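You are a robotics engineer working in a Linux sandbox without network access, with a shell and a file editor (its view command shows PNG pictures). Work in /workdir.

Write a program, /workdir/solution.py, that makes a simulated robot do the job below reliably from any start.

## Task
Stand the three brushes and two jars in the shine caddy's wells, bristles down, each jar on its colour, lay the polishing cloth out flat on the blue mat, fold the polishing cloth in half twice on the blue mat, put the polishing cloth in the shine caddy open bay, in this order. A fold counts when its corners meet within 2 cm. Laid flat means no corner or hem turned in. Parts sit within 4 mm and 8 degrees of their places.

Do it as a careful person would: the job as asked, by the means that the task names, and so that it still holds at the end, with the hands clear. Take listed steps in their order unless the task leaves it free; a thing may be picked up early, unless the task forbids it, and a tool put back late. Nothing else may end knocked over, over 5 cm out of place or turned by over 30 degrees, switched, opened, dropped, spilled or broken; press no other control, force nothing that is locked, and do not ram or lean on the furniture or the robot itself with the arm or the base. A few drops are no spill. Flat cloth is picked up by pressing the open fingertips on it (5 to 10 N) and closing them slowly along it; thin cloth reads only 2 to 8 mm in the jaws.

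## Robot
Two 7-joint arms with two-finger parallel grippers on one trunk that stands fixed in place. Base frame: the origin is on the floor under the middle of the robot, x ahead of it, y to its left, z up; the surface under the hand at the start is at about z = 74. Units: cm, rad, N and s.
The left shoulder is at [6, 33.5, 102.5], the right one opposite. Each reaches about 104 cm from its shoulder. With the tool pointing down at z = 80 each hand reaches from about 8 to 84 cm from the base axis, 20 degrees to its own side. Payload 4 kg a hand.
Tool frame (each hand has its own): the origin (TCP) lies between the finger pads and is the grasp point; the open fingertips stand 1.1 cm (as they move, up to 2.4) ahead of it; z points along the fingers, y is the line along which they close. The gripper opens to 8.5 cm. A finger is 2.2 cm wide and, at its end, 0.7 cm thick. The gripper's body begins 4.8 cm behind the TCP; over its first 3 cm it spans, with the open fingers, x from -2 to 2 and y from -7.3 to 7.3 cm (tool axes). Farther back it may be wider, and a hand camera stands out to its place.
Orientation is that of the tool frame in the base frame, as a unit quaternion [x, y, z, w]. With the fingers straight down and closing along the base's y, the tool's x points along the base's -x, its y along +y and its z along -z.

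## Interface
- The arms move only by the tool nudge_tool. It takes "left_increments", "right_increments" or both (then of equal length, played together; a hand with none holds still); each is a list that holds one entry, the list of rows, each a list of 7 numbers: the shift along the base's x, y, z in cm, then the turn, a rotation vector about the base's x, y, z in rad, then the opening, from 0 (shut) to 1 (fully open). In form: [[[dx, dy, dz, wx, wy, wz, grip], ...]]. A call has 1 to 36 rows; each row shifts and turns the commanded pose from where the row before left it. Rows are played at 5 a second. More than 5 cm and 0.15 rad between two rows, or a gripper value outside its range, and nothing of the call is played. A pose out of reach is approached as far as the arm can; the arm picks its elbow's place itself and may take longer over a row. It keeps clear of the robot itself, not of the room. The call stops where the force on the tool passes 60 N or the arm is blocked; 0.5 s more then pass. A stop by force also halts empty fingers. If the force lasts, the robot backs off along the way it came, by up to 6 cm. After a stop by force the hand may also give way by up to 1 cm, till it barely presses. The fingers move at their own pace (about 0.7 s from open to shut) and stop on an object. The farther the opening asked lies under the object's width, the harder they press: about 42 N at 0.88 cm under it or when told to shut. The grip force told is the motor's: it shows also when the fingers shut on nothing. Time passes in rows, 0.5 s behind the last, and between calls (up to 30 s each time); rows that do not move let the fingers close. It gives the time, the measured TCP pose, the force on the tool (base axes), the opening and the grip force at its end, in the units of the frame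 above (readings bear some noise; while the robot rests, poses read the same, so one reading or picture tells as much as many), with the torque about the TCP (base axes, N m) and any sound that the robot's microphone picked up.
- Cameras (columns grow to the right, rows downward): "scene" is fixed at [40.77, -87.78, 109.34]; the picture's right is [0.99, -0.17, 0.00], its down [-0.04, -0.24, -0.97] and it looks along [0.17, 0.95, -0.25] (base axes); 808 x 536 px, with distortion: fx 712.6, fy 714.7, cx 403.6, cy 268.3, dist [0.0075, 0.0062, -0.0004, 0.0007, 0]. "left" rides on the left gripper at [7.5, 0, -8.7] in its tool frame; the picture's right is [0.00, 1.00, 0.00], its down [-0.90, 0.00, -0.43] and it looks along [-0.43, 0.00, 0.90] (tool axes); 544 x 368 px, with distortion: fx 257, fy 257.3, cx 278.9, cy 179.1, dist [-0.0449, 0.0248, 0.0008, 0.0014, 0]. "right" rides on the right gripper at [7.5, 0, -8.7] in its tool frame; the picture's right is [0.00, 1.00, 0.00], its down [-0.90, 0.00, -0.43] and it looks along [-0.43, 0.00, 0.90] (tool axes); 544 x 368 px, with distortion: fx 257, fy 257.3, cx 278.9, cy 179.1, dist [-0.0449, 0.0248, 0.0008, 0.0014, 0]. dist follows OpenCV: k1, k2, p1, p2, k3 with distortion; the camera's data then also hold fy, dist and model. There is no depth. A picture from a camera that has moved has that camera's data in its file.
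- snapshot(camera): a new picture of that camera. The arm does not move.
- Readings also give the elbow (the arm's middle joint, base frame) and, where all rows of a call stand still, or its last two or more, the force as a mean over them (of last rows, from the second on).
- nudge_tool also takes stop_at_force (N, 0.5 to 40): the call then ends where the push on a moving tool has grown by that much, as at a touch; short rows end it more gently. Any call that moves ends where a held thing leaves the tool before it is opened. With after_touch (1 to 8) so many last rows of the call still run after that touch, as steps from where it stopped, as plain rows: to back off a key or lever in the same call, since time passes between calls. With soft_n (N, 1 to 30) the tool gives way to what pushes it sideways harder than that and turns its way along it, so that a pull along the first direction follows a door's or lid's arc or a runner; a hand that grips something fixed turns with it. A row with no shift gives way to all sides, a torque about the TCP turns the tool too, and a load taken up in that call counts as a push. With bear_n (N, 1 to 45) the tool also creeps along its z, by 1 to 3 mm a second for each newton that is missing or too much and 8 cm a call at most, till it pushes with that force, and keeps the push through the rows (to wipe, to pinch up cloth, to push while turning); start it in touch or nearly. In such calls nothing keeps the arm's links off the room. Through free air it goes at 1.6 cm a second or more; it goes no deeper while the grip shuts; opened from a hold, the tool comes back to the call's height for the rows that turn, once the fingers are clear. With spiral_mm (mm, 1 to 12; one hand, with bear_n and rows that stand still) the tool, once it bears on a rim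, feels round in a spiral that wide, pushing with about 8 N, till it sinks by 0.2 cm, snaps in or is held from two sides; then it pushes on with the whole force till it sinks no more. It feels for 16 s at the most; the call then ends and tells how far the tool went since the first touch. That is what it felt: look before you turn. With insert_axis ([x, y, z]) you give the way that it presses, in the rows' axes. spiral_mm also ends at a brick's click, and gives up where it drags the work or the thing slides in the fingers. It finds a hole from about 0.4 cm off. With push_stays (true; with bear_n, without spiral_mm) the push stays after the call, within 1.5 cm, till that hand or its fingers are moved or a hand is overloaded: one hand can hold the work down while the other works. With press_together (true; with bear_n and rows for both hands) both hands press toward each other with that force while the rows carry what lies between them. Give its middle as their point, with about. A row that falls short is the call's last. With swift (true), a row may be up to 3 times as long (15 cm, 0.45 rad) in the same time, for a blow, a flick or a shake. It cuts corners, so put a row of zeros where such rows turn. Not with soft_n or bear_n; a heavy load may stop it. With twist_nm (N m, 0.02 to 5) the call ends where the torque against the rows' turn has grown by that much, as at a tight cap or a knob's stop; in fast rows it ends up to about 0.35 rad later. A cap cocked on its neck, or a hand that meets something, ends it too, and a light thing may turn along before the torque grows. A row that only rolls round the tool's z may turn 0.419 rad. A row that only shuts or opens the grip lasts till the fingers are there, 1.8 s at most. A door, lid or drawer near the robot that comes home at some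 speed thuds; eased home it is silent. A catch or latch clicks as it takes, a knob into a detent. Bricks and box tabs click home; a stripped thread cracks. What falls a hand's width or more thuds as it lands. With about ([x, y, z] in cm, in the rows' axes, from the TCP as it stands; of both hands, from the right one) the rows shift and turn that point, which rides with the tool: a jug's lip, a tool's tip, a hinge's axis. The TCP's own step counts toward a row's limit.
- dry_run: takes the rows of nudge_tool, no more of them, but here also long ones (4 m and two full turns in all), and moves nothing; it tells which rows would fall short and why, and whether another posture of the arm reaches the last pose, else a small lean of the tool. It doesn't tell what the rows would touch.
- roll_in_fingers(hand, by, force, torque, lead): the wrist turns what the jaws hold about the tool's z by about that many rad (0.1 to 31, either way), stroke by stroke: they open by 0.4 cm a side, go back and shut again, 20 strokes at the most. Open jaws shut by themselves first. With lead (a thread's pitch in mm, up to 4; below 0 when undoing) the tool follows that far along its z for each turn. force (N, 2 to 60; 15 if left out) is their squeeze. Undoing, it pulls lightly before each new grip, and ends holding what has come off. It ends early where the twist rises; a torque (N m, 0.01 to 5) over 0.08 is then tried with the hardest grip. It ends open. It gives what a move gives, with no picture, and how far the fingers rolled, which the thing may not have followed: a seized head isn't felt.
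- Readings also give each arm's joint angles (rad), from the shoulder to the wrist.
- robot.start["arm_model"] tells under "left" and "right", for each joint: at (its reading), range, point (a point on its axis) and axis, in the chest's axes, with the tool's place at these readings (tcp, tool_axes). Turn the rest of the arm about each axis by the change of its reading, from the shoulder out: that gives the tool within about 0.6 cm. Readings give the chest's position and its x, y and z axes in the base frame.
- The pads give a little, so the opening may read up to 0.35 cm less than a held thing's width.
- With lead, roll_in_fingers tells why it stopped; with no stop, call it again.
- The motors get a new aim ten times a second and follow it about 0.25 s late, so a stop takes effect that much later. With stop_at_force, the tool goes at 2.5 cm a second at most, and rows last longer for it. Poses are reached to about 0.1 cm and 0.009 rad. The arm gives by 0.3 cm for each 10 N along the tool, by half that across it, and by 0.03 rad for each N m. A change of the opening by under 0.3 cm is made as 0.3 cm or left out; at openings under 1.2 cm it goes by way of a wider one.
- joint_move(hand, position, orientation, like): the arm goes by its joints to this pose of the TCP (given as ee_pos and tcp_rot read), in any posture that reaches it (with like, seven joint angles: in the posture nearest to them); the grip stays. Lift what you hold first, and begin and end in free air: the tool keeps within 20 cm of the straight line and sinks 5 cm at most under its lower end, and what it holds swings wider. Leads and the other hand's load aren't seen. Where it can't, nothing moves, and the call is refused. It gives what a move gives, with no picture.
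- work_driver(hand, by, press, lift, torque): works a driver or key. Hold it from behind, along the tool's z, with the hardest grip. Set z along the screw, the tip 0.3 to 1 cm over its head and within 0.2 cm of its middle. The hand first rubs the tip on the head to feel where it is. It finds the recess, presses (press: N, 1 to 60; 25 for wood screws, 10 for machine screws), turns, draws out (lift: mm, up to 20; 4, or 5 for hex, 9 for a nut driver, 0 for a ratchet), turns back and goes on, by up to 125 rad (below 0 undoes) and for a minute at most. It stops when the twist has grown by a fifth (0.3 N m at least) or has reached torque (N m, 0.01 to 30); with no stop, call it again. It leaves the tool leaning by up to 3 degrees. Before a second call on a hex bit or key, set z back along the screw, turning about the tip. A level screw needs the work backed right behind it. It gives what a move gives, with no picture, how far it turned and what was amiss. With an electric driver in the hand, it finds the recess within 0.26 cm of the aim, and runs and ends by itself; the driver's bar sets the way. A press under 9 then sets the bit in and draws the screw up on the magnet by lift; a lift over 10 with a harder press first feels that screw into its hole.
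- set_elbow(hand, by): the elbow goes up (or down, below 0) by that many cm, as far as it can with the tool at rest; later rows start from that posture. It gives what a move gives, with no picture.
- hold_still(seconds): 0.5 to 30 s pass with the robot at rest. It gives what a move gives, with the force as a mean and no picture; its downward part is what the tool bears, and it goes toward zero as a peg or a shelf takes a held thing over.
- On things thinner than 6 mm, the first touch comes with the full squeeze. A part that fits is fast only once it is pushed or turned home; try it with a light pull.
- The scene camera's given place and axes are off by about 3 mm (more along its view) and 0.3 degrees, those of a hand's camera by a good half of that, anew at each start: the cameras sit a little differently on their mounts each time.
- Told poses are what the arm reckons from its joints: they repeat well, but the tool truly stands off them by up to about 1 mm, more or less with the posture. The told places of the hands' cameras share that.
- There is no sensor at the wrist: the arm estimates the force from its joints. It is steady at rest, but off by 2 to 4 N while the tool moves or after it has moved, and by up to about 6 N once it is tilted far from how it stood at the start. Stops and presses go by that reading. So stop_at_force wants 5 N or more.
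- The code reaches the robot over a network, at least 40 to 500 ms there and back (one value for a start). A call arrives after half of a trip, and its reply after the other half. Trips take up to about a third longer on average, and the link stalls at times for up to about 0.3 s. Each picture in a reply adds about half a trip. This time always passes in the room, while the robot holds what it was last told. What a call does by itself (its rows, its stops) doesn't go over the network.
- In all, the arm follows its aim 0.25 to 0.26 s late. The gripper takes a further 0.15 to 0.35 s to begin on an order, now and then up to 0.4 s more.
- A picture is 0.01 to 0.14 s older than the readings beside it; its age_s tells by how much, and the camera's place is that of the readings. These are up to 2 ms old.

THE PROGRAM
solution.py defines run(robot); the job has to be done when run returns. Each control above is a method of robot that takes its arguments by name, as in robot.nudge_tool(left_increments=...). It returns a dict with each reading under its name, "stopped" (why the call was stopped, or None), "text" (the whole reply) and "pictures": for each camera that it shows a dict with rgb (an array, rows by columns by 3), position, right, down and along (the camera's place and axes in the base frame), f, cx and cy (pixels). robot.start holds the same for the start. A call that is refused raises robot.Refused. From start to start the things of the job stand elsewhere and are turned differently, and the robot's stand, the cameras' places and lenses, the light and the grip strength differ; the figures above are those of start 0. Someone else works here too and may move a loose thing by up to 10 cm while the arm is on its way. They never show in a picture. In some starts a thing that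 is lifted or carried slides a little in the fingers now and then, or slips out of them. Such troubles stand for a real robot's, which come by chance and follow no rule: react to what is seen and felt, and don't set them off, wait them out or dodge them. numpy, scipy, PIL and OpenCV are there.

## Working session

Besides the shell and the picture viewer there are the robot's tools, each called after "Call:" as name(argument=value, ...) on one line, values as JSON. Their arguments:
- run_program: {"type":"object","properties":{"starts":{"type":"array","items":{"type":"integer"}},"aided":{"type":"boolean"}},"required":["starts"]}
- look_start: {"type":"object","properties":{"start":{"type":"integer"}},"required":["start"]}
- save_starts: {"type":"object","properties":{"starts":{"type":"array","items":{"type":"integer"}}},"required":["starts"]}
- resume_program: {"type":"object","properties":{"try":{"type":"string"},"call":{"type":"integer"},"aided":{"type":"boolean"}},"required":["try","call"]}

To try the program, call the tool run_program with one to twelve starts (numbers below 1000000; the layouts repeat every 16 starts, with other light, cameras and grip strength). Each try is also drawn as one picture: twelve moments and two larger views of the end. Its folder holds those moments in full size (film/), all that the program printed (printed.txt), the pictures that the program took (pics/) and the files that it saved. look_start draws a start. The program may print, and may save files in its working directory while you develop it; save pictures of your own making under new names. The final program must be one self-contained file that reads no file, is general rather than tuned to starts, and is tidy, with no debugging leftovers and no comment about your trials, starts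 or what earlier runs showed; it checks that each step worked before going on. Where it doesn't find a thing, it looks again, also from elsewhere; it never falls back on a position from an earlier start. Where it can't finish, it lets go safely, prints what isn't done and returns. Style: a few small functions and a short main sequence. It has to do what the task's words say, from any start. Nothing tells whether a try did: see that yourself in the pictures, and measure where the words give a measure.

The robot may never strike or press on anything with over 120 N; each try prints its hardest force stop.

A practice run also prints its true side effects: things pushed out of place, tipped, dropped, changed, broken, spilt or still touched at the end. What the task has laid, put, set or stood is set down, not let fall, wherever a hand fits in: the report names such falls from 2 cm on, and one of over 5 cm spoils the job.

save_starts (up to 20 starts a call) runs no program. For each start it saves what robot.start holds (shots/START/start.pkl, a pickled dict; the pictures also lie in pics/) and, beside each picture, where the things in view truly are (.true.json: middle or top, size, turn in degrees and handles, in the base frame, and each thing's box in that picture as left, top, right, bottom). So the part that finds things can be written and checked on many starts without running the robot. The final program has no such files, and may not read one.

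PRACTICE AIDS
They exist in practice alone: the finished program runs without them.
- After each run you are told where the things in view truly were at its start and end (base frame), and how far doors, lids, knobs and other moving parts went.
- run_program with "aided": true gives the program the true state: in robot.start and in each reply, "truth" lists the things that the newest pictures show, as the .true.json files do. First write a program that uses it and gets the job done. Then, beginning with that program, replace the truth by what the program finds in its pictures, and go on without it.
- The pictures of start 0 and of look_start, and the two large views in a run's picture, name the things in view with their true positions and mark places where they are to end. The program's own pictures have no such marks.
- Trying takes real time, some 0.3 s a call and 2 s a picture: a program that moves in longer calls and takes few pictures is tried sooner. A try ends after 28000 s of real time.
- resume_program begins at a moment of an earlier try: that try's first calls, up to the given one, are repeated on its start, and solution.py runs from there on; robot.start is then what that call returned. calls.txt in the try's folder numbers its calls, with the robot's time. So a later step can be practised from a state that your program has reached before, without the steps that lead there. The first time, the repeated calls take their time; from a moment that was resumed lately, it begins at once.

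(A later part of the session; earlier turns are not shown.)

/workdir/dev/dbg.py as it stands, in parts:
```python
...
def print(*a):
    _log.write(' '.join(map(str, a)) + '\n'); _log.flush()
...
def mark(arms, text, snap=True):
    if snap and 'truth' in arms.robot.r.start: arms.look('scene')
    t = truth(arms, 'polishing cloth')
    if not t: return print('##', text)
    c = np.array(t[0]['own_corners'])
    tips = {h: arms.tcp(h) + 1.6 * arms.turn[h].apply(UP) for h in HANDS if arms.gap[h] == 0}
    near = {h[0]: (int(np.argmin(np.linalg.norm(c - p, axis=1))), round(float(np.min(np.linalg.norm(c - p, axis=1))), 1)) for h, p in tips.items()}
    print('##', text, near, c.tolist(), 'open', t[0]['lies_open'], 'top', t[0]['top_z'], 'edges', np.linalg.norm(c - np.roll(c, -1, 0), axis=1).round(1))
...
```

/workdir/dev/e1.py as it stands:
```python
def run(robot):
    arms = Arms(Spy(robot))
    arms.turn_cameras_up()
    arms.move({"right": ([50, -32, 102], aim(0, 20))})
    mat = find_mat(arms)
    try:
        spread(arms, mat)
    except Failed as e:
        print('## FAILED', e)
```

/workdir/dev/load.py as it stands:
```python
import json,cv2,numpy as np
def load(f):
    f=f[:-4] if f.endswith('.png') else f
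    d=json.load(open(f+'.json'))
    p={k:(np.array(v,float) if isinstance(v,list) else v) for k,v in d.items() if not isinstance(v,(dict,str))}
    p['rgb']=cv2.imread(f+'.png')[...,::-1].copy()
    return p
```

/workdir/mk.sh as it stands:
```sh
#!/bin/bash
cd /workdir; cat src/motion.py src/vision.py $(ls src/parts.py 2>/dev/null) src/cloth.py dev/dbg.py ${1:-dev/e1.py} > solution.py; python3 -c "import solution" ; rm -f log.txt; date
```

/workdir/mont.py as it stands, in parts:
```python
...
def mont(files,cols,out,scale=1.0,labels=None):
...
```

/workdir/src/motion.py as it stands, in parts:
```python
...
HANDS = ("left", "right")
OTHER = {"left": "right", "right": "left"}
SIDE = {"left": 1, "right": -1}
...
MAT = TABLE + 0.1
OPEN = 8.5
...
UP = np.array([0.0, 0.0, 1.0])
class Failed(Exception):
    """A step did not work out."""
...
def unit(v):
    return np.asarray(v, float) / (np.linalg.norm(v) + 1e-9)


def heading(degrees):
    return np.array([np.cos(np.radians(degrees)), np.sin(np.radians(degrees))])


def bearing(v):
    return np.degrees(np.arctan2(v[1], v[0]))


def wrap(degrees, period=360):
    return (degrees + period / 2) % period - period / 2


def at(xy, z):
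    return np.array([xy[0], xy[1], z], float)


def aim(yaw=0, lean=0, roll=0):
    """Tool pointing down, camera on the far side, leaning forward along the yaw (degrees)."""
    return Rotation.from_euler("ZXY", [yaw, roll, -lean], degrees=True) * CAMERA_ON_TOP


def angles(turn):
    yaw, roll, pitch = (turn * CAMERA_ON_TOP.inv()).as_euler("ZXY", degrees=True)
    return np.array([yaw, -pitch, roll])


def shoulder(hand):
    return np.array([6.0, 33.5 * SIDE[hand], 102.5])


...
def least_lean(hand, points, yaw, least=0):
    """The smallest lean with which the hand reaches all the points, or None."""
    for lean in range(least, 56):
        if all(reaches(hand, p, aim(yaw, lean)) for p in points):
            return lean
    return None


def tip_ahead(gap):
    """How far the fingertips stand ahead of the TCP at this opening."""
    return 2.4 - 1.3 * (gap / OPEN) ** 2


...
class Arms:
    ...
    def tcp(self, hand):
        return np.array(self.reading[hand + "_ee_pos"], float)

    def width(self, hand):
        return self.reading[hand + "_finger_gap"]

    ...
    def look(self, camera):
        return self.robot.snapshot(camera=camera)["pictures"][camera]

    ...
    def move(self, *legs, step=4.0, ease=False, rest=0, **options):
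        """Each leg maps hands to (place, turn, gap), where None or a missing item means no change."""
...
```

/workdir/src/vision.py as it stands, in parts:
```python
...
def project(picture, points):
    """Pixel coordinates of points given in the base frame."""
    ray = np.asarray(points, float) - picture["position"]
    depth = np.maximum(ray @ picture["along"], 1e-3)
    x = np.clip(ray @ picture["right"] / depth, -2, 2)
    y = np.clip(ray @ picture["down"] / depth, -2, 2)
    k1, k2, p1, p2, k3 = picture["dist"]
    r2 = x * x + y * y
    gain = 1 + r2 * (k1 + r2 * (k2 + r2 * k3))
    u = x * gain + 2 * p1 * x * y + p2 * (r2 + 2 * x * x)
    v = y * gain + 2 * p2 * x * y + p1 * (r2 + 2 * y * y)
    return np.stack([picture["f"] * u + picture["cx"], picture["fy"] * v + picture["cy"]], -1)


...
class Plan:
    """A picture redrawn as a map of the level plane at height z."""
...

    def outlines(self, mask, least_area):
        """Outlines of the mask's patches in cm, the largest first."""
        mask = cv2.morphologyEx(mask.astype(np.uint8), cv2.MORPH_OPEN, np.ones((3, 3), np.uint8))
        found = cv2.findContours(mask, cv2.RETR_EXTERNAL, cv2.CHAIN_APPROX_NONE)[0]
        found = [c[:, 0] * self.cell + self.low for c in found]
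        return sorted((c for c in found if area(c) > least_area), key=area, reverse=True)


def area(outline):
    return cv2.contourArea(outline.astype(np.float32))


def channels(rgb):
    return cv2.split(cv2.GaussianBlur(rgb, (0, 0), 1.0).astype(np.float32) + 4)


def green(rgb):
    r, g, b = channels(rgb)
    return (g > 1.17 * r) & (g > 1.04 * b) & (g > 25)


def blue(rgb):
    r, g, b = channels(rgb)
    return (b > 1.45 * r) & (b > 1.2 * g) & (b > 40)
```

```bash
cd /workdir && cp src/cloth.py dev/cloth_v1.py && cat > src/cloth.py <<'E'


# ---------------------------------------------------------------- seeing the cloth

CLOTH_LONG, CLOTH_SHORT = 32.0, 25.0
FAR, NEAR = np.array([1.0, 0.0]), np.array([-1.0, 0.0])
RING = np.array([heading(a) for a in range(0, 360, 4)])


class Mat:
    """The blue mat: the middle of its free part and the y of its left edge."""

    def __init__(self, middle, left):
        self.middle, self.left = np.array(middle, float), left

    def above(self, ahead, aside, height):
        return at(self.middle + [ahead, aside], MAT + height)


class Cloth:
    """The cloth as one picture from above shows it."""

    def __init__(self, picture, mat, z=MAT + 0.15):
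        self.plan = Plan(picture, z, mat.middle - [24, 34], (mat.middle[0] + 26, mat.left + 2))
        self.mask = green(self.plan.rgb)
        found = self.plan.outlines(self.mask, 8)
        if not found:
            raise Failed("the cloth is not in sight")
        self.outline = found[0]

    def around(self, tips, radius):
        """Which points of a ring around each tip lie on the cloth."""
        return self.plan.lookup(self.mask, np.asarray(tips)[..., None, :] + radius * RING)

    def inward(self, tip):
        return unit(RING[self.around(tip, 3.0)].sum(0))

    def tip_along(self, way, near=None):
        """The farthest point along a direction, of the whole outline or of its part near a spot."""
        part = self.outline if near is None else self.outline[np.linalg.norm(self.outline - near, axis=1) < 4]
        if not len(part):
            raise Failed("the cloth's corner is not where it was")
        return part[np.argmax(part @ way)]

    def flaws(self, tips):
        """How unlike a lone, square corner the cloth looks at these tips; about 0.3 for a true one."""
        shade = np.log(cv2.GaussianBlur(self.plan.rgb[..., 1].astype(np.float32) + 10, (0, 0), 1.3))
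        lines = np.hypot(*np.gradient(shade, self.plan.cell)) * cv2.erode(self.mask.astype(np.uint8), disc(4))
        lines = cv2.dilate(cv2.blur(lines, (4, 4)), disc(35))
        shape = sum(np.abs(self.around(tips, radius).mean(-1) - 0.26) for radius in (1.5, 3.0, 4.5))
        return 3 * shape + self.plan.lookup(lines, tips)

    def corner(self, ahead, aside):
        return self.tip_along(np.array([ahead, aside], float))


def park(hand, mat):
    """Beside the mat, looking across it."""
    return [50, mat.middle[1] + 30 * SIDE[hand], 102], aim(-30 * SIDE[hand], 30), OPEN


def survey(arms, hand, spot, height=36):
    """A picture from above the spot with the fingers out of the way."""
    yaw = np.clip(bearing(spot - shoulder(hand)[:2]), -20, 20)
    arms.move({hand: (at(spot - 0.36 * height * heading(yaw), MAT + height), aim(yaw, 30), OPEN)})
    return arms.look(hand)


def find_mat(arms):
    for spot in ([70, 8], [66, 16], [66, -2]):
        plan = Plan(survey(arms, "left", np.array(spot, float)), MAT, (42, -35), (100, 50), 0.2)
        for outline in plan.outlines(blue(plan.rgb), 300):
            size = np.ptp(outline, axis=0)
            print("mat", outline.min(0), outline.max(0))
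            if 33 < size[0] < 41 and 26 < size[1] < 41:
                side = outline[np.abs(outline[:, 1] - outline[:, 1].max()) < 3]
                right = max(outline[np.abs(outline[:, 0] - x) < 1][:, 1].min() for x in side[:, 0].min() + np.array([3, 8]))
                return Mat([(side[:, 0].min() + side[:, 0].max()) / 2, (side[:, 1].max() + right) / 2], side[:, 1].max())
    raise Failed("the blue mat was not found")


def look_at_cloth(arms, mat):
    arms.move({"right": park("right", mat)})
    return Cloth(survey(arms, "left", mat.middle), mat)


# ---------------------------------------------------------------- handling the cloth

def tcp_over(spot, turn, gap):
    """TCP at which the lowest part of the fingertips meets the mat at the spot."""
    across, along = turn.apply([1, 0, 0]), turn.apply(UP)
    place = at(spot, MAT) - tip_ahead(gap) * along + 1.1 * np.clip(across[2] / 0.4, -1, 1) * across
    place[2] = MAT - tip_ahead(gap) * along[2] + 1.1 * abs(across[2])
    return place


def pinch_turn(hand, spot, along, slack=30):
    """A turn of the tool that reaches the spot and closes across the given direction, or None."""
    options = []
    for off in range(-slack, slack + 1, 5):
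        for yaw in wrap(bearing(along) + off + np.array([0, 180])):
            lean = least_lean(hand, [at(spot, MAT + 11)], yaw)
            if lean is not None and -110 < SIDE[hand] * yaw < 75:
                options.append((lean + 0.7 * abs(off) + 0.05 * abs(yaw), yaw, lean))
    return aim(*min(options)[1:]) if options else None


def pinch(arms, hand, spot, turn, gap):
    """Presses the open fingertips on the cloth and closes them along it; True if they hold cloth."""
    place = tcp_over(spot, turn, gap)
    arms.move({hand: (place + 1.0 * UP, turn, gap)})
    arms.move({hand: (place - 0.8 * UP,)}, step=0.3, stop_at_force=5)
    print("   touch", round(arms.tcp(hand)[2] - place[2], 2))
    arms.move({hand: (arms.place[hand] - 0.1 * UP,)}, {hand: (None, None, 0)}, rest=1)
    arms.move({hand: (arms.place[hand] + 0.6 * UP,)})
    return holds_cloth(arms, hand)


def holds_cloth(arms, hand):
    return arms.gap[hand] == 0 and arms.width(hand) > 0.05


def take_tip(arms, hand, mat, tip, inward, turn=None):
    """Looks at the tip from close by, then pinches it."""
    turn = turn or pinch_turn(hand, tip, inward)
    if turn is None:
        raise Failed("the cloth lies out of reach")
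    for inset, gap in ((1.3, 3.2), (1.7, 3.6), (2.2, 4.2)):
        arms.move({hand: (None, None, gap)}, {hand: (tcp_over(tip + inset * inward, turn, gap) + 9 * UP, turn)})
        cloth = Cloth(arms.look(hand), mat)
        tip = cloth.tip_along(-inward, tip)
        print("   tip", tip.round(1), inward.round(2), cloth.inward(tip), angles(turn).round())
        if pinch(arms, hand, tip + inset * unit(inward + cloth.inward(tip)), turn, gap):
            return
    raise Failed("the cloth could not be pinched")


def carry(arms, *legs, **options):
    """A move after which the shut hands must still hold the cloth."""
    arms.move(*legs, **options)
    if any(arms.gap[hand] == 0 and not holds_cloth(arms, hand) for hand in HANDS):
        raise Failed("the cloth slipped out of the fingers")


def let_go(arms, hands, gap=4.5):
    arms.move({hand: (None, None, gap) for hand in hands}, rest=1)
    arms.move({hand: (arms.place[hand] + 12 * UP,) for hand in hands})


def abreast(centre, span, lean, yaw=25):
    """Both hands side by side, their fingertips this far apart around the centre."""
    turns = {hand: aim(-yaw * SIDE[hand], lean) for hand in HANDS}
    return {hand: (centre + [0, SIDE[hand] * span / 2, 0] - tip_ahead(0) * turn.apply(UP), turn)
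            for hand, turn in turns.items()}


def fingertips(arms, hand):
    return arms.tcp(hand) + tip_ahead(0) * arms.turn[hand].apply(UP)


def stretch(arms, centre, slack_span, full_span):
    """Brings both hands side by side and draws them apart until the cloth is taut; the span reached."""
    carry(arms, abreast(centre, slack_span, 40), ease=True)
    carry(arms, abreast(centre, full_span, 40), step=0.4, stop_at_force=5)
    return np.linalg.norm(fingertips(arms, "left") - fingertips(arms, "right"))


def trail(arms, hand, mat):
    """Lets the cloth hang from one hand and draws it over the mat, so that its lowest corner trails."""
    side = SIDE[hand]
    carry(arms, {hand: (arms.place[hand] + 15 * UP,), OTHER[hand]: park(OTHER[hand], mat)})
    carry(arms, {hand: (mat.above(-15, -9 * side, 44), aim(-45 * side, 45))}, ease=True, rest=4)
    carry(arms, {hand: (mat.above(1, 0, 31),)}, {hand: (mat.above(16, 9 * side, 15), aim(-40 * side, 42))}, step=2)
    return unit([31, 18 * side])


def set_down(arms, mat):
    """Lays whatever the hands still hold on the mat and opens them."""
    holders = [hand for hand in HANDS if holds_cloth(arms, hand)][:1]
    others = [hand for hand in HANDS if hand not in holders]
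    arms.move({hand: (None, None, 4.5) for hand in others}, rest=1)
    arms.move({hand: (at(arms.place[hand], max(arms.place[hand][2], MAT + 20)),) for hand in others})
    for hand in holders:
        try:
            if arms.place[hand][2] > MAT + 17:
                trail(arms, hand, mat)
            carry(arms, {hand: (at(arms.place[hand], MAT + 4),)}, step=2)
        except Failed:
            pass
        let_go(arms, [hand])


# ---------------------------------------------------------------- laying the cloth out

def take_neatest_corner(arms, mat, cloth):
    for tip in cloth.outline[np.argsort(cloth.flaws(cloth.outline))]:
        hand = "left" if tip[1] > mat.middle[1] - 4 else "right"
        if pinch_turn(hand, tip, cloth.inward(tip)):
            print("## neatest", tip, cloth.flaws(tip))
            arms.move({OTHER[hand]: park(OTHER[hand], mat)})
            take_tip(arms, hand, mat, tip, cloth.inward(tip))
            return hand
    raise Failed("the cloth lies out of reach")


def take_diagonal(arms, mat, holder):
    """From one corner in a hand to two opposite corners, one in each hand."""
    for _ in range(3):
        way, taker = trail(arms, holder, mat), OTHER[holder]
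        yaw = -45 * SIDE[taker]
        arms.move({taker: (mat.above(-7, 0, 24) - at(8 * heading(yaw), 0), aim(yaw, 28), OPEN)})
        cloth = Cloth(arms.look(taker), mat)
        tip = cloth.tip_along(-way)
        length = np.linalg.norm(fingertips(arms, holder) - at(tip, MAT))
        mark(arms, f"trailed {length:.1f} flaws {cloth.flaws(tip):.2f}")
        if length < 27:
            raise Failed("the cloth hangs doubled")
        take_tip(arms, taker, mat, tip, cloth.inward(tip))
        span = stretch(arms, mat.above(2, 0, 25), min(length, 31), 43)
        mark(arms, f"diagonal {span:.1f}")
        if span > 35:
            return span
        arms.move({holder: (None, None, 4.0)}, rest=1)
        holder = taker
    raise Failed("the cloth does not open")


def take_short_edge(arms, mat, span):
    """From the diagonal to the two corners of a short edge, one in each hand."""
    carry(arms, abreast(mat.above(15, 0, 20), span - 2, 42), ease=True, rest=2)
    carry(arms, abreast(mat.above(0, 0, 9), span - 3, 42), abreast(mat.above(-13, 0, 4), 28, 45), step=2)
    mark(arms, "laid diagonal")
    tip = max((Cloth(arms.look(hand), mat).tip_along(FAR) for hand in HANDS), key=lambda tip: tip[0])
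    free = "right" if tip[1] > mat.middle[1] else "left"
    let_go(arms, [free])
    cloth = Cloth(survey(arms, free, mat.middle + [0, 3 * SIDE[free]], 26), mat)
    tip = cloth.tip_along(FAR, tip)
    take_tip(arms, free, mat, tip, cloth.inward(tip))
    mark(arms, "took side")


def take_end(arms, mat, cloth, end):
    """Pinches both corners of the near (-1) or far (1) end of the cloth."""
    for hand in HANDS:
        tip, inward = cloth.corner(end, SIDE[hand]), -unit([end, SIDE[hand]])
        arms.move({OTHER[hand]: park(OTHER[hand], mat)} if hand == "left" else {hand: (None,)})
        take_tip(arms, hand, mat, tip, inward, pinch_turn(hand, tip, inward, 0 if end < 0 else 45))
    mark(arms, f"took end {end}")


def lay(arms, mat, end):
    """Lets the cloth hang from a short edge and lays it out, finishing at the near (-1) or far (1) end."""
    span = stretch(arms, mat.above(-6, 0, 35), 19, 27)
    mark(arms, f"edge {span:.1f}")
    if not 17 < span < 26:
        raise Failed("the hands do not hold a short edge")
    span = min(span - 0.5, CLOTH_SHORT - 2.2)
    if end < 0:
        carry(arms, abreast(mat.above(17, 0, 33), span, 48), ease=True, rest=4)
        carry(arms, abreast(mat.above(2, 0, 19), span, 30), abreast(mat.above(-11, 0, 4.5), span, 10, 40),
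              abreast(mat.above(-15.5, 0, 0.4), span, 0, 45), step=1.5)
    else:
        carry(arms, abreast(mat.above(-16, 0, 33), span, 20), ease=True, rest=4)
        carry(arms, abreast(mat.above(-2, 0, 19), span, 35, 15), abreast(mat.above(11, 0, 5), span, 35, 0),
              abreast(mat.above(15, 0, 1.5), span, 36, 0), step=2)
    mark(arms, f"laid {end}")
    let_go(arms, HANDS)


def lies_flat(cloth):
    box = cv2.minAreaRect(cloth.outline.astype(np.float32))
    short, long = sorted(box[1])
    missing = [np.linalg.norm(cloth.outline - corner, axis=1).min() for corner in cv2.boxPoints(box)]
    print("## flat?", np.round(box[0], 1), round(short, 1), round(long, 1), round(box[2]), np.round(missing, 1), round(area(cloth.outline)))
    return long > CLOTH_LONG - 1.2 and short > CLOTH_SHORT - 1.2 and max(missing) < 1.3 and area(cloth.outline) > 0.95 * CLOTH_LONG * CLOTH_SHORT


def spread(arms, mat):
    """Opens the cloth and lays it flat with its long sides pointing away from the robot."""
    for _ in range(12):
        cloth = look_at_cloth(arms, mat)
        mark(arms, "look")
        if lies_flat(cloth):
            return cloth
        flaws = {end: max(cloth.flaws(cloth.corner(end, side)) for side in (1, -1)) for end in (-1, 1)}
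        print("## flaws", flaws)
        end = -1 if flaws[-1] < max(0.8, flaws[1]) else 1
        try:
            if area(cloth.outline) > 0.68 * CLOTH_LONG * CLOTH_SHORT and flaws[end] < 1.2:
                take_end(arms, mat, cloth, end)
                lay(arms, mat, end)
            else:
                take_short_edge(arms, mat, take_diagonal(arms, mat, take_neatest_corner(arms, mat, cloth)))
                lay(arms, mat, 1)
        except Failed as trouble:
            print("## trouble", trouble)
            set_down(arms, mat)
    raise Failed("the cloth could not be laid flat")
E
python3 - <<'E'
s=open('/workdir/src/vision.py').read()
s=s.replace('''    def outlines(self''','''    def lookup(self, layer, spots):
        """The values of a layer of this map at spots given in cm."""
        cells = np.clip(np.round((spots - self.low) / self.cell).astype(int), 0, np.array(layer.shape[1::-1]) - 1)
        return layer[cells[..., 1], cells[..., 0]]

    def outlines(self''')
s=s.replace('''def channels(''','''def disc(radius):
    return cv2.getStructuringElement(cv2.MORPH_ELLIPSE, (2 * radius + 1, 2 * radius + 1))


def channels(''')
open('/workdir/src/vision.py','w').write(s)
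s=open('/workdir/src/cloth.py').read()
s=s.replace("turn = turn or pinch_turn(hand, tip, inward)","turn = pinch_turn(hand, tip, inward) if turn is None else turn").replace("if pinch_turn(hand, tip, cloth.inward(tip)):","if pinch_turn(hand, tip, cloth.inward(tip)) is not None:")
open('/workdir/src/cloth.py','w').write(s)
E
./mk.sh; cat > dev/t_corner.py <<'E'
import sys,glob; sys.path[:0]=['.','dev']
exec(open('src/motion.py').read()+open('src/vision.py').read()+open('src/cloth.py').read())
from load import *; from mont import *
YM={2:3,3:13,4:13,5:3,12:8,14:3}
ims=[];lab=[]
for s in YM:
    for f in sorted(glob.glob(f'runs/009_start{s}/pics/*.png')):
        if 'scene' in f or '000_' in f or '005_' in f: continue
        p=load(f)
        if p['along'][2]>-0.95 or p['position'][2]<100: continue
        mat=Mat([70.8,YM[s]],YM[s]+18)
        c=Cloth(p,mat)
        im=c.plan.rgb[...,::-1].copy()
        fl=c.flaws(c.outline); done=[]
        for i in np.argsort(fl):
            t=c.outline[i]
            if any(np.linalg.norm(t-d)<4 for d in done): continue
            q=((t-c.plan.low)/c.plan.cell).astype(int)
            cv2.circle(im,tuple(map(int,q)),5,(0,0,255) if not done else (255,255,255),2)
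            cv2.putText(im,f'{fl[i]:.2f}',(int(q[0])-20,int(q[1])-10),0,0.7,(0,255,255),2)
            done.append(t)
            if len(done)==4: break
        ims.append(im[110:]);lab.append(f[14:-4].replace('/pics',''))
mont(ims[:32],8,'v/a.png',0.48,lab)
E
python3 dev/t_corner.py
```

```text
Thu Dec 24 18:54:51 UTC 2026
```

View /workdir/v/a.png

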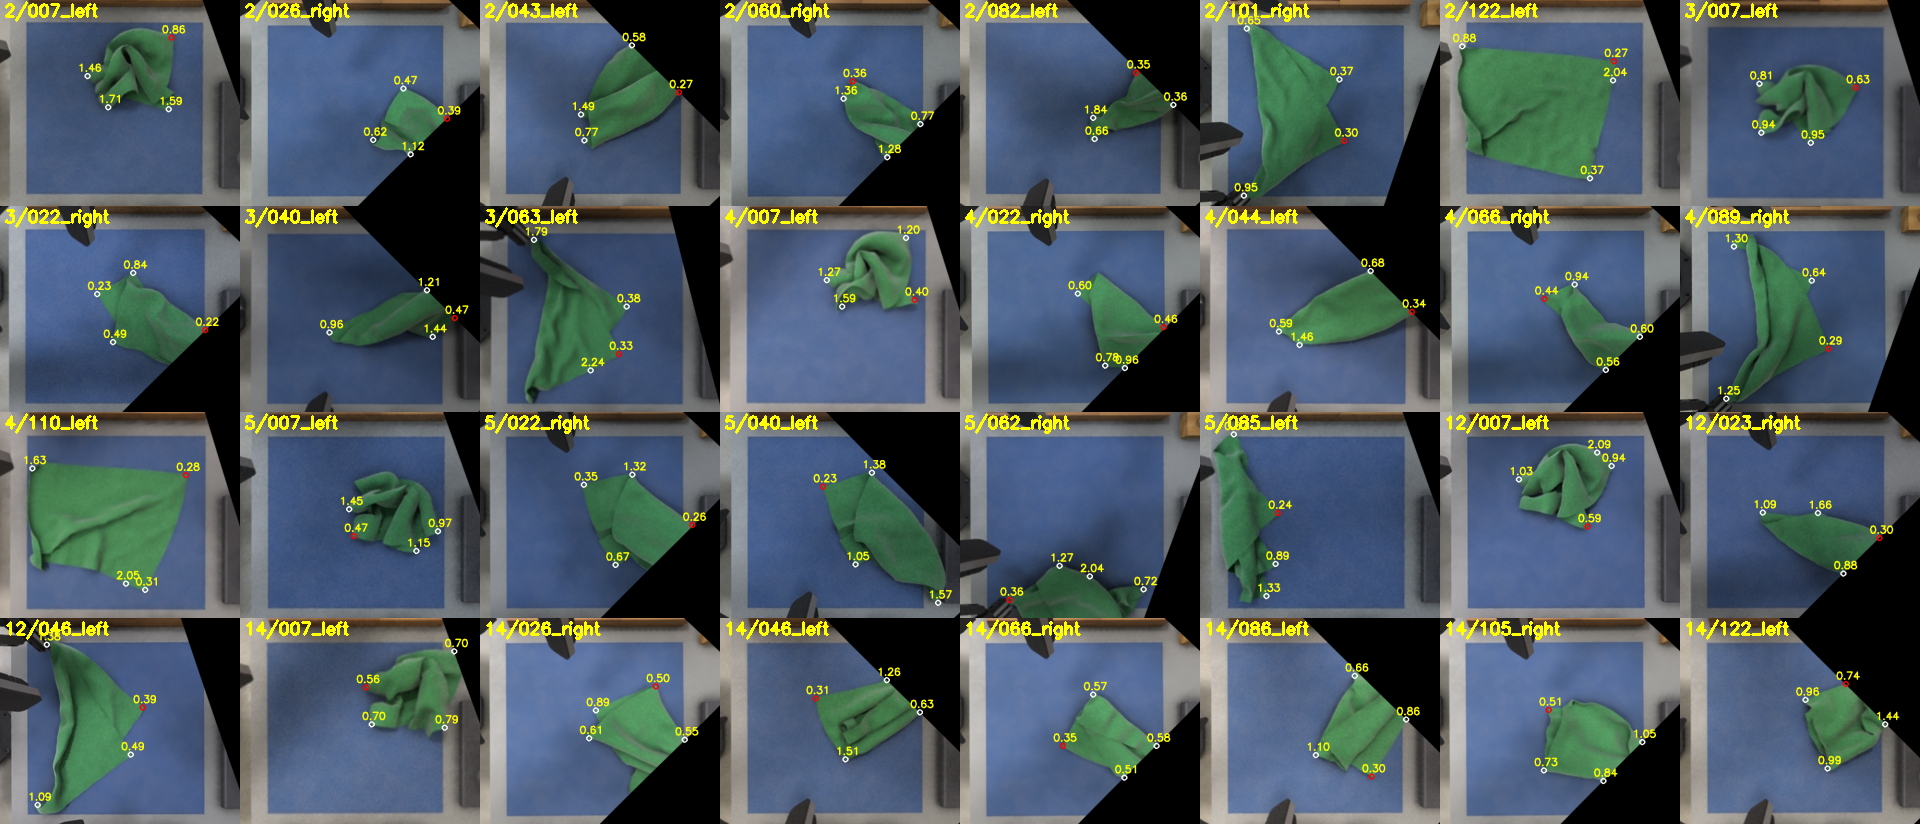

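Call:
run_program(starts=[1,3,4,5,12,14], aided=true)

```text
start 1: the program ran to its end; ended at 884 s after 445 calls; force stops 0; side effects: none; picture: runs/010_start1/film.png
truly, at the start (base frame, cm): black cream jar middle [61.8, -17.3, 77.0], turned 4.0 degrees; brown cream jar middle [54.1, -17.8, 77.0], turned 4.0 degrees; dauber brush middle [68.4, -16.5, 78.8], turned -86.0 degrees; dauber brush middle [69.0, -24.5, 78.7], turned -86.0 degrees; shine brush middle [58.4, -25.2, 76.9], turned 4.0 degrees; polishing cloth middle [77.4, 1.1, 76.0], its own corners [[69.3, 7.5, 74.2], [68.4, -2.7, 74.2], [84.4, -0.3, 74.3], [81.9, 13.1, 74.5]], 34% lying open; blue mat top [70.8, 3.0, 74.1], turned -90.0 degrees; shine caddy open bay top [61.3, -21.0, 74.9], turned 4.0 degrees; navy cream jar middle [57.3, 26.3, 76.1], turned -90.0 degrees; suede brush middle [68.3, 26.3, 76.0], turned -2.0 degrees; thumb nut middle [55.8, -41.2, 74.7], turned -90.0 degrees; thumb nut middle [62.0, -41.2, 74.7], turned -90.0 degrees; shine caddy middle [67.9, -20.5, 75.5], turned 4.0 degrees; spacer middle [55.8, -46.8, 75.7], turned -90.0 degrees; brown carton right bottom flap middle [58.3, 40.5, 74.5], turned to -0.0 degrees (shut 90.0, open 0.0); spacer middle [62.0, -46.8, 75.7], turned -90.0 degrees
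truly, at the end (base frame, cm): black cream jar middle [61.8, -17.3, 77.0], turned 4.0 degrees; brown cream jar middle [54.1, -17.8, 77.0], turned 4.0 degrees; dauber brush middle [68.4, -16.5, 78.8], turned -86.0 degrees; dauber brush middle [69.0, -24.5, 78.7], turned -86.0 degrees; shine brush middle [58.4, -25.2, 76.9], turned 4.0 degrees; polishing cloth middle [69.6, 5.3, 74.5], its own corners [[79.8, -5.8, 74.2], [54.2, -7.5, 74.3], [54.2, 16.7, 75.3], [85.3, 16.9, 75.5]], 89% lying open; blue mat top [70.8, 3.0, 74.1], turned -90.0 degrees; shine caddy open bay top [61.3, -21.0, 74.9], turned 4.0 degrees; navy cream jar middle [57.3, 26.3, 76.1], turned -90.0 degrees; suede brush middle [68.3, 26.3, 76.0], turned -2.0 degrees; shine caddy middle [67.9, -20.5, 75.5], turned 4.0 degrees; brown carton right bottom flap middle [58.3, 40.5, 74.5], turned to -0.0 degrees (shut 90.0, open 0.0); brown carton right wall middle [67.3, 40.5, 74.5], turned to 2.0 degrees (shut 90.0, open 0.0); lace box middle [81.0, 26.3, 75.3], turned 2.0 degrees; brown carton back bottom flap middle [57.9, 44.0, 75.2], turned to 0.0 degrees (shut 90.0, open 0.0); brown carton back wall middle [67.3, 44.0, 75.2], turned to 178.0 degrees (shut 90.0, open 0.0)
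truly, parts that move: brown carton right bottom flap turns from 90 (shut) to 0 (open) degrees: -0 at the start, -0 to -0 on the way, -0 at the end; brown carton right top flap turns from 90 (shut) to 0 (open) degrees: -0 at the start, -0 to -0 on the way, -0 at the end; brown carton back wall turns from 90 (shut) to 0 (open) degrees: 178 at the start, 178 to 178 on the way, 178 at the end; brown carton back top flap turns from 90 (shut) to 0 (open) degrees: 0 at the start, 0 to 0 on the way, 0 at the end; brown carton back bottom flap turns from 90 (shut) to 0 (open) degrees: 0 at the start, 0 to 0 on the way, 0 at the end; brown carton right wall turns from 90 (shut) to 0 (open) degrees: 2 at the start, 2 to 2 on the way, 2 at the end; brown carton front bottom flap turns from 90 (shut) to 0 (open) degrees: 0 at the start, 0 to 0 on the way, 0 at the end

start 3: the program ran to its end; ended at 874 s after 428 calls; force stops 0; side effects: none; picture: runs/010_start3/film.png
truly, at the start (base frame, cm): black cream jar middle [65.2, -13.6, 76.9], turned 0.0 degrees; brown cream jar middle [57.4, -13.6, 76.9], turned 0.0 degrees; dauber brush middle [71.8, -13.3, 78.7], turned -90.0 degrees; dauber brush middle [71.8, -21.3, 78.7], turned -90.0 degrees; shine brush middle [61.2, -21.3, 76.8], turned 0.0 degrees; polishing cloth middle [71.5, 10.3, 76.3], its own corners [[63.7, 17.2, 74.2], [62.8, 7.3, 74.3], [78.8, 11.3, 74.2], [73.8, 19.6, 74.5]], 27% lying open; blue mat top [70.8, 13.0, 74.1], turned -90.0 degrees; shine caddy open bay top [64.3, -17.3, 74.8], turned 0.0 degrees; navy cream jar middle [57.3, 36.3, 76.1], turned -90.0 degrees; thumb nut middle [55.8, -31.2, 74.7], turned -90.0 degrees; spacer middle [55.8, -36.8, 75.7], turned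 -90.0 degrees; suede brush middle [68.3, 36.3, 76.0], turned -2.0 degrees; thumb nut middle [62.0, -31.2, 74.7], turned -90.0 degrees; spacer middle [62.0, -36.8, 75.7], turned -90.0 degrees; thumb nut middle [68.2, -31.2, 74.7], turned -90.0 degrees; spacer middle [68.2, -36.8, 75.7], turned -90.0 degrees
truly, at the end (base frame, cm): black cream jar middle [65.2, -13.6, 76.9], turned 0.0 degrees; brown cream jar middle [57.4, -13.6, 76.9], turned 0.0 degrees; dauber brush middle [71.8, -13.3, 78.7], turned -90.0 degrees; dauber brush middle [71.8, -21.3, 78.7], turned -90.0 degrees; shine brush middle [61.2, -21.3, 76.8], turned 0.0 degrees; polishing cloth middle [73.2, 14.1, 75.0], its own corners [[87.0, 2.5, 75.0], [58.6, 3.7, 74.2], [64.0, 23.5, 75.1], [86.4, 22.7, 75.2]], 67% lying open; blue mat top [70.8, 13.0, 74.1], turned -90.0 degrees; shiny stud middle [95.4, 14.8, 90.8], turned -90.0 degrees; shiny stud middle [100.4, 26.3, 90.8], turned -90.0 degrees; football boot middle [98.3, 16.0, 82.0], turned -90.0 degrees; shiny stud middle [100.9, 8.8, 90.8], turned -90.0 degrees; shiny stud middle [95.3, -7.0, 76.7], turned -90.0 degrees; lace box middle [81.0, 36.3, 75.3], turned 2.0 degrees; shiny stud middle [99.8, -7.0, 76.7], turned -90.0 degrees; stud rack middle [99.8, -7.0, 75.0], turned 0.0 degrees; suede brush middle [68.3, 36.3, 76.0], turned -2.0 degrees
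truly, parts that move: brown carton right bottom flap turns from 90 (shut) to 0 (open) degrees: -0 at the start, -0 to -0 on the way, -0 at the end; brown carton back bottom flap turns from 90 (shut) to 0 (open) degrees: 0 at the start, 0 to 0 on the way, 0 at the end; brown carton right wall turns from 90 (shut) to 0 (open) degrees: 2 at the start, 2 to 2 on the way, 2 at the end; brown carton back wall turns from 90 (shut) to 0 (open) degrees: 178 at the start, 178 to 178 on the way, 178 at the end; brown carton right top flap turns from 90 (shut) to 0 (open) degrees: -0 at the start, -0 to -0 on the way, -0 at the end; brown carton back top flap turns from 90 (shut) to 0 (open) degrees: 0 at the start, 0 to 0 on the way, 0 at the end

start 4: the program ran to its end; ended at 797 s after 393 calls; force stops 0; side effects: none; picture: runs/010_start4/film.png
truly, at the start (base frame, cm): black cream jar middle [65.2, -13.6, 76.9], turned 0.0 degrees; brown cream jar middle [57.4, -13.6, 76.9], turned 0.0 degrees; dauber brush middle [71.8, -13.3, 78.7], turned -90.0 degrees; dauber brush middle [71.8, -21.3, 78.7], turned -90.0 degrees; shine brush middle [61.2, -21.3, 76.8], turned 0.0 degrees; polishing cloth middle [77.2, 4.6, 76.1], its own corners [[70.2, 12.6, 77.3], [68.8, 5.5, 74.2], [83.0, 1.4, 74.2], [86.7, 10.8, 76.1]], 25% lying open; blue mat top [70.8, 13.0, 74.1], turned -90.0 degrees; shine caddy open bay top [64.3, -17.3, 74.8], turned 0.0 degrees; thumb nut middle [55.8, -31.2, 74.7], turned -90.0 degrees; spacer middle [55.8, -36.8, 75.7], turned -90.0 degrees; thumb nut middle [62.0, -31.2, 74.7], turned -90.0 degrees; spacer middle [62.0, -36.8, 75.7], turned -90.0 degrees; thumb nut middle [68.2, -31.2, 74.7], turned -90.0 degrees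; spacer middle [68.2, -36.8, 75.7], turned -90.0 degrees; sole brush middle [56.3, -46.5, 76.0], turned -88.0 degrees; sole brush middle [62.5, -46.5, 76.0], turned -91.0 degrees
truly, at the end (base frame, cm): black cream jar middle [65.2, -13.6, 76.9], turned 0.0 degrees; brown cream jar middle [57.4, -13.6, 76.9], turned 0.0 degrees; dauber brush middle [71.8, -13.3, 78.7], turned -90.0 degrees; dauber brush middle [71.8, -21.3, 78.7], turned -90.0 degrees; shine brush middle [61.2, -21.3, 76.8], turned 0.0 degrees; polishing cloth middle [69.3, 12.6, 74.7], its own corners [[53.5, 2.6, 75.0], [81.0, 0.7, 74.2], [82.5, 22.9, 74.7], [53.9, 24.1, 74.2]], 79% lying open; blue mat top [70.8, 13.0, 74.1], turned -90.0 degrees; shine caddy open bay top [64.3, -17.3, 74.8], turned 0.0 degrees; navy cream jar middle [57.3, 36.3, 76.1], turned -90.0 degrees; suede brush middle [68.3, 36.3, 76.0], turned -2.0 degrees; shine caddy middle [71.0, -17.3, 75.4], turned 0.0 degrees; brown carton right bottom flap middle [58.3, 50.5, 74.5], turned to -0.0 degrees (shut 90.0, open 0.0); lace box middle [81.0, 36.3, 75.3], turned 2.0 degrees; brown carton right wall middle [67.3, 50.5, 74.5], turned to 2.0 degrees (shut 90.0, open 0.0); brown carton back bottom flap middle [57.9, 54.0, 75.2], turned to 0.0 degrees (shut 90.0, open 0.0); brown carton back wall middle [67.3, 54.0, 75.2], turned to 178.0 degrees (shut 90.0, open 0.0)
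truly, parts that move: brown carton back wall turns from 90 (shut) to 0 (open) degrees: 178 at the start, 178 to 178 on the way, 178 at the end; brown carton back top flap turns from 90 (shut) to 0 (open) degrees: 0 at the start, 0 to 0 on the way, 0 at the end; brown carton back bottom flap turns from 90 (shut) to 0 (open) degrees: 0 at the start, 0 to 0 on the way, 0 at the end; brown carton right bottom flap turns from 90 (shut) to 0 (open) degrees: -0 at the start, -0 to -0 on the way, -0 at the end; brown carton right wall turns from 90 (shut) to 0 (open) degrees: 2 at the start, 2 to 2 on the way, 2 at the end; brown carton right top flap turns from 90 (shut) to 0 (open) degrees: -0 at the start, -0 to -0 on the way, -0 at the end

start 5: the program ran to its end; ended at 863 s after 439 calls; force stops 0; side effects: none; picture: runs/010_start5/film.png
truly, at the start (base frame, cm): black cream jar middle [65.2, -23.6, 76.9], turned 0.0 degrees; brown cream jar middle [57.4, -23.6, 76.9], turned 0.0 degrees; dauber brush middle [71.8, -23.3, 78.7], turned -90.0 degrees; dauber brush middle [71.8, -31.3, 78.7], turned -90.0 degrees; shine brush middle [61.2, -31.3, 76.8], turned 0.0 degrees; polishing cloth middle [78.4, 0.7, 76.0], its own corners [[69.9, 6.0, 74.2], [72.1, -4.4, 74.2], [86.4, 5.6, 74.2], [83.3, 9.1, 75.0]], 27% lying open; blue mat top [70.8, 3.0, 74.1], turned -90.0 degrees; shine caddy open bay top [64.3, -27.3, 74.8], turned 0.0 degrees; thumb nut middle [55.8, -41.2, 74.7], turned -90.0 degrees; spacer middle [55.8, -46.8, 75.7], turned -90.0 degrees; navy cream jar middle [57.3, 26.3, 76.1], turned -90.0 degrees; thumb nut middle [62.0, -41.2, 74.7], turned -90.0 degrees; spacer middle [62.0, -46.8, 75.7], turned -90.0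 degrees; suede brush middle [68.3, 26.3, 76.0], turned -2.0 degrees; thumb nut middle [68.2, -41.2, 74.7], turned -90.0 degrees; sole brush middle [56.3, -56.5, 76.0], turned -88.0 degrees
truly, at the end (base frame, cm): black cream jar middle [65.2, -23.6, 76.9], turned 0.0 degrees; brown cream jar middle [57.4, -23.6, 76.9], turned 0.0 degrees; dauber brush middle [71.8, -23.3, 78.7], turned -90.0 degrees; dauber brush middle [71.8, -31.3, 78.7], turned -90.0 degrees; shine brush middle [61.2, -31.3, 76.8], turned 0.0 degrees; polishing cloth middle [74.3, 5.1, 74.7], its own corners [[62.7, 18.3, 74.2], [87.8, 14.3, 74.2], [87.4, -8.5, 74.2], [58.0, -2.6, 74.2]], 81% lying open; blue mat top [70.8, 3.0, 74.1], turned -90.0 degrees; shine caddy open bay top [64.3, -27.3, 74.8], turned 0.0 degrees; shiny stud middle [95.4, 4.8, 90.8], turned -90.0 degrees; football boot middle [98.3, 6.0, 82.0], turned -90.0 degrees; shiny stud middle [100.9, -1.3, 90.8], turned -90.0 degrees; lace box middle [81.0, 26.3, 75.3], turned 2.0 degrees; shiny stud middle [95.3, -17.0, 76.7], turned -90.0 degrees; suede brush middle [68.3, 26.3, 76.0], turned -2.0 degrees; shiny stud middle [99.8, -17.0, 76.7], turned -90.0 degrees; stud rack middle [99.8, -17.0, 75.0], turned 0.0 degrees
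truly, parts that move: brown carton right bottom flap turns from 90 (shut) to 0 (open) degrees: -0 at the start, -0 to -0 on the way, -0 at the end; brown carton back bottom flap turns from 90 (shut) to 0 (open) degrees: 0 at the start, 0 to 0 on the way, 0 at the end; brown carton right wall turns from 90 (shut) to 0 (open) degrees: 2 at the start, 2 to 2 on the way, 2 at the end; brown carton back wall turns from 90 (shut) to 0 (open) degrees: 178 at the start, 178 to 178 on the way, 178 at the end; brown carton right top flap turns from 90 (shut) to 0 (open) degrees: -0 at the start, -0 to -0 on the way, -0 at the end; brown carton back top flap turns from 90 (shut) to 0 (open) degrees: 0 at the start, 0 to 0 on the way, 0 at the end; brown carton front bottom flap turns from 90 (shut) to 0 (open) degrees: 0 at the start, 0 to 0 on the way, 0 at the end

start 12: the program ran to its end; ended at 648 s after 338 calls; force stops 0; side effects: none; picture: runs/010_start12/film.png
truly, at the start (base frame, cm): black cream jar middle [65.2, -18.6, 76.9], turned 0.0 degrees; brown cream jar middle [57.4, -18.6, 76.9], turned 0.0 degrees; dauber brush middle [71.8, -18.3, 78.7], turned -90.0 degrees; dauber brush middle [71.8, -26.3, 78.7], turned -90.0 degrees; shine brush middle [61.2, -26.3, 76.8], turned 0.0 degrees; polishing cloth middle [71.8, 0.0, 76.1], its own corners [[63.2, 4.9, 74.2], [62.9, -0.8, 74.2], [78.3, -0.5, 74.4], [77.1, 9.5, 74.7]], 27% lying open; blue mat top [70.8, 8.0, 74.1], turned -90.0 degrees; shine caddy open bay top [64.3, -22.3, 74.8], turned 0.0 degrees; navy cream jar middle [57.3, 31.3, 76.1], turned -90.0 degrees; suede brush middle [68.3, 31.3, 76.0], turned -2.0 degrees; thumb nut middle [55.8, -36.2, 74.7], turned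 -90.0 degrees; spacer middle [55.8, -41.8, 75.7], turned -90.0 degrees; lace box middle [81.0, 31.3, 75.3], turned 2.0 degrees; shiny stud middle [95.4, 9.8, 90.8], turned -90.0 degrees; thumb nut middle [62.0, -36.2, 74.7], turned -90.0 degrees; brown carton right bottom flap middle [58.3, 45.5, 74.5], turned to -0.0 degrees (shut 90.0, open 0.0)
truly, at the end (base frame, cm): black cream jar middle [65.2, -18.6, 76.9], turned 0.0 degrees; brown cream jar middle [57.4, -18.6, 76.9], turned 0.0 degrees; dauber brush middle [71.8, -18.3, 78.7], turned -90.0 degrees; dauber brush middle [71.8, -26.3, 78.7], turned -90.0 degrees; shine brush middle [61.2, -26.3, 76.8], turned 0.0 degrees; polishing cloth middle [83.4, 7.6, 75.2], its own corners [[78.6, 14.0, 74.6], [72.2, -0.2, 75.8], [74.6, 8.0, 75.4], [84.7, 17.9, 74.2]], 37% lying open; blue mat top [70.8, 8.0, 74.1], turned -90.0 degrees; shine caddy open bay top [64.3, -22.3, 74.8], turned 0.0 degrees; shine caddy middle [71.0, -22.3, 75.4], turned 0.0 degrees; navy cream jar middle [57.3, 31.3, 76.1], turned -90.0 degrees; shiny stud middle [95.3, -12.0, 76.7], turned -90.0 degrees; brown carton right bottom flap middle [58.3, 45.5, 74.5], turned to -0.0 degrees (shut 90.0, open 0.0); brown carton back bottom flap middle [57.9, 49.0, 75.2], turned to 0.0 degrees (shut 90.0, open 0.0); thumb nut middle [68.2, -36.2, 74.7], turned -90.0 degrees; thumb nut middle [74.4, -36.2, 74.7], turned -90.0 degrees; thumb nut middle [62.0, -36.2, 74.7], turned -90.0 degrees
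truly, parts that move: brown carton right bottom flap turns from 90 (shut) to 0 (open) degrees: -0 at the start, -0 to -0 on the way, -0 at the end; brown carton right wall turns from 90 (shut) to 0 (open) degrees: 2 at the start, 2 to 2 on the way, 2 at the end; brown carton back wall turns from 90 (shut) to 0 (open) degrees: 178 at the start, 178 to 178 on the way, 178 at the end; brown carton back bottom flap turns from 90 (shut) to 0 (open) degrees: 0 at the start, 0 to 0 on the way, 0 at the end

start 14: the program ran to its end; ended at 746 s after 432 calls; force stops 0; side effects: none; picture: runs/010_start14/film.png
truly, at the start (base frame, cm): black cream jar middle [65.2, -23.6, 76.9], turned 0.0 degrees; brown cream jar middle [57.4, -23.6, 76.9], turned 0.0 degrees; dauber brush middle [71.8, -23.3, 78.7], turned -90.0 degrees; dauber brush middle [71.8, -31.3, 78.7], turned -90.0 degrees; shine brush middle [61.2, -31.3, 76.8], turned 0.0 degrees; polishing cloth middle [82.4, -5.2, 76.0], its own corners [[74.1, 2.2, 74.2], [73.9, -7.5, 74.2], [92.7, -7.5, 74.2], [85.6, 5.3, 75.2]], 31% lying open; blue mat top [70.8, 3.0, 74.1], turned -90.0 degrees; shine caddy open bay top [64.3, -27.3, 74.8], turned 0.0 degrees; thumb nut middle [55.8, -41.2, 74.7], turned -90.0 degrees; thumb nut middle [62.0, -41.2, 74.7], turned -90.0 degrees; spacer middle [55.8, -46.8, 75.7], turned -90.0 degrees; spacer middle [62.0, -46.8, 75.7], turned -90.0 degrees; navy cream jar middle [57.3, 26.3, 76.1], turned -90.0 degrees; thumb nut middle [68.2, -41.2, 74.7], turned -90.0 degrees; spacer middle [68.2, -46.8, 75.7], turned -90.0 degrees; shine caddy middle [71.0, -27.3, 75.4], turned 0.0 degrees
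truly, at the end (base frame, cm): black cream jar middle [65.2, -23.6, 76.9], turned 0.0 degrees; brown cream jar middle [57.4, -23.6, 76.9], turned 0.0 degrees; dauber brush middle [71.8, -23.3, 78.7], turned -90.0 degrees; dauber brush middle [71.8, -31.3, 78.7], turned -90.0 degrees; shine brush middle [61.2, -31.3, 76.8], turned 0.0 degrees; polishing cloth middle [83.7, 8.3, 75.6], its own corners [[85.4, 3.6, 75.4], [75.2, 3.2, 75.3], [81.3, -6.4, 74.3], [85.2, 10.7, 76.3]], 29% lying open; blue mat top [70.8, 3.0, 74.1], turned -90.0 degrees; shine caddy open bay top [64.3, -27.3, 74.8], turned 0.0 degrees; shine caddy middle [71.0, -27.3, 75.4], turned 0.0 degrees; navy cream jar middle [57.3, 26.3, 76.1], turned -90.0 degrees; shiny stud middle [95.3, -17.0, 76.7], turned -90.0 degrees; shiny stud middle [95.4, 4.8, 90.8], turned -90.0 degrees; brown carton back bottom flap middle [57.9, 44.0, 75.2], turned to 0.0 degrees (shut 90.0, open 0.0); shiny stud middle [100.9, -1.2, 90.8], turned -90.0 degrees; suede brush middle [68.3, 26.3, 76.0], turned -2.0 degrees; shiny stud middle [99.8, -17.0, 76.7], turned -90.0 degrees
truly, parts that move: brown carton back bottom flap turns from 90 (shut) to 0 (open) degrees: 0 at the start, 0 to 0 on the way, 0 at the end; brown carton right wall turns from 90 (shut) to 0 (open) degrees: 2 at the start, 2 to 2 on the way, 2 at the end; brown carton back wall turns from 90 (shut) to 0 (open) degrees: 178 at the start, 178 to 178 on the way, 178 at the end; brown carton right top flap turns from 90 (shut) to 0 (open) degrees: -0 at the start, -0 to -0 on the way, -0 at the end; brown carton back top flap turns from 90 (shut) to 0 (open) degrees: 0 at the start, 0 to 0 on the way, 0 at the end; brown carton front bottom flap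 turns from 90 (shut) to 0 (open) degrees: 0 at the start, 0 to 0 on the way, 0 at the end; brown carton right bottom flap turns from 90 (shut) to 0 (open) degrees: -0 at the start, -0 to -0 on the way, -0 at the end
```

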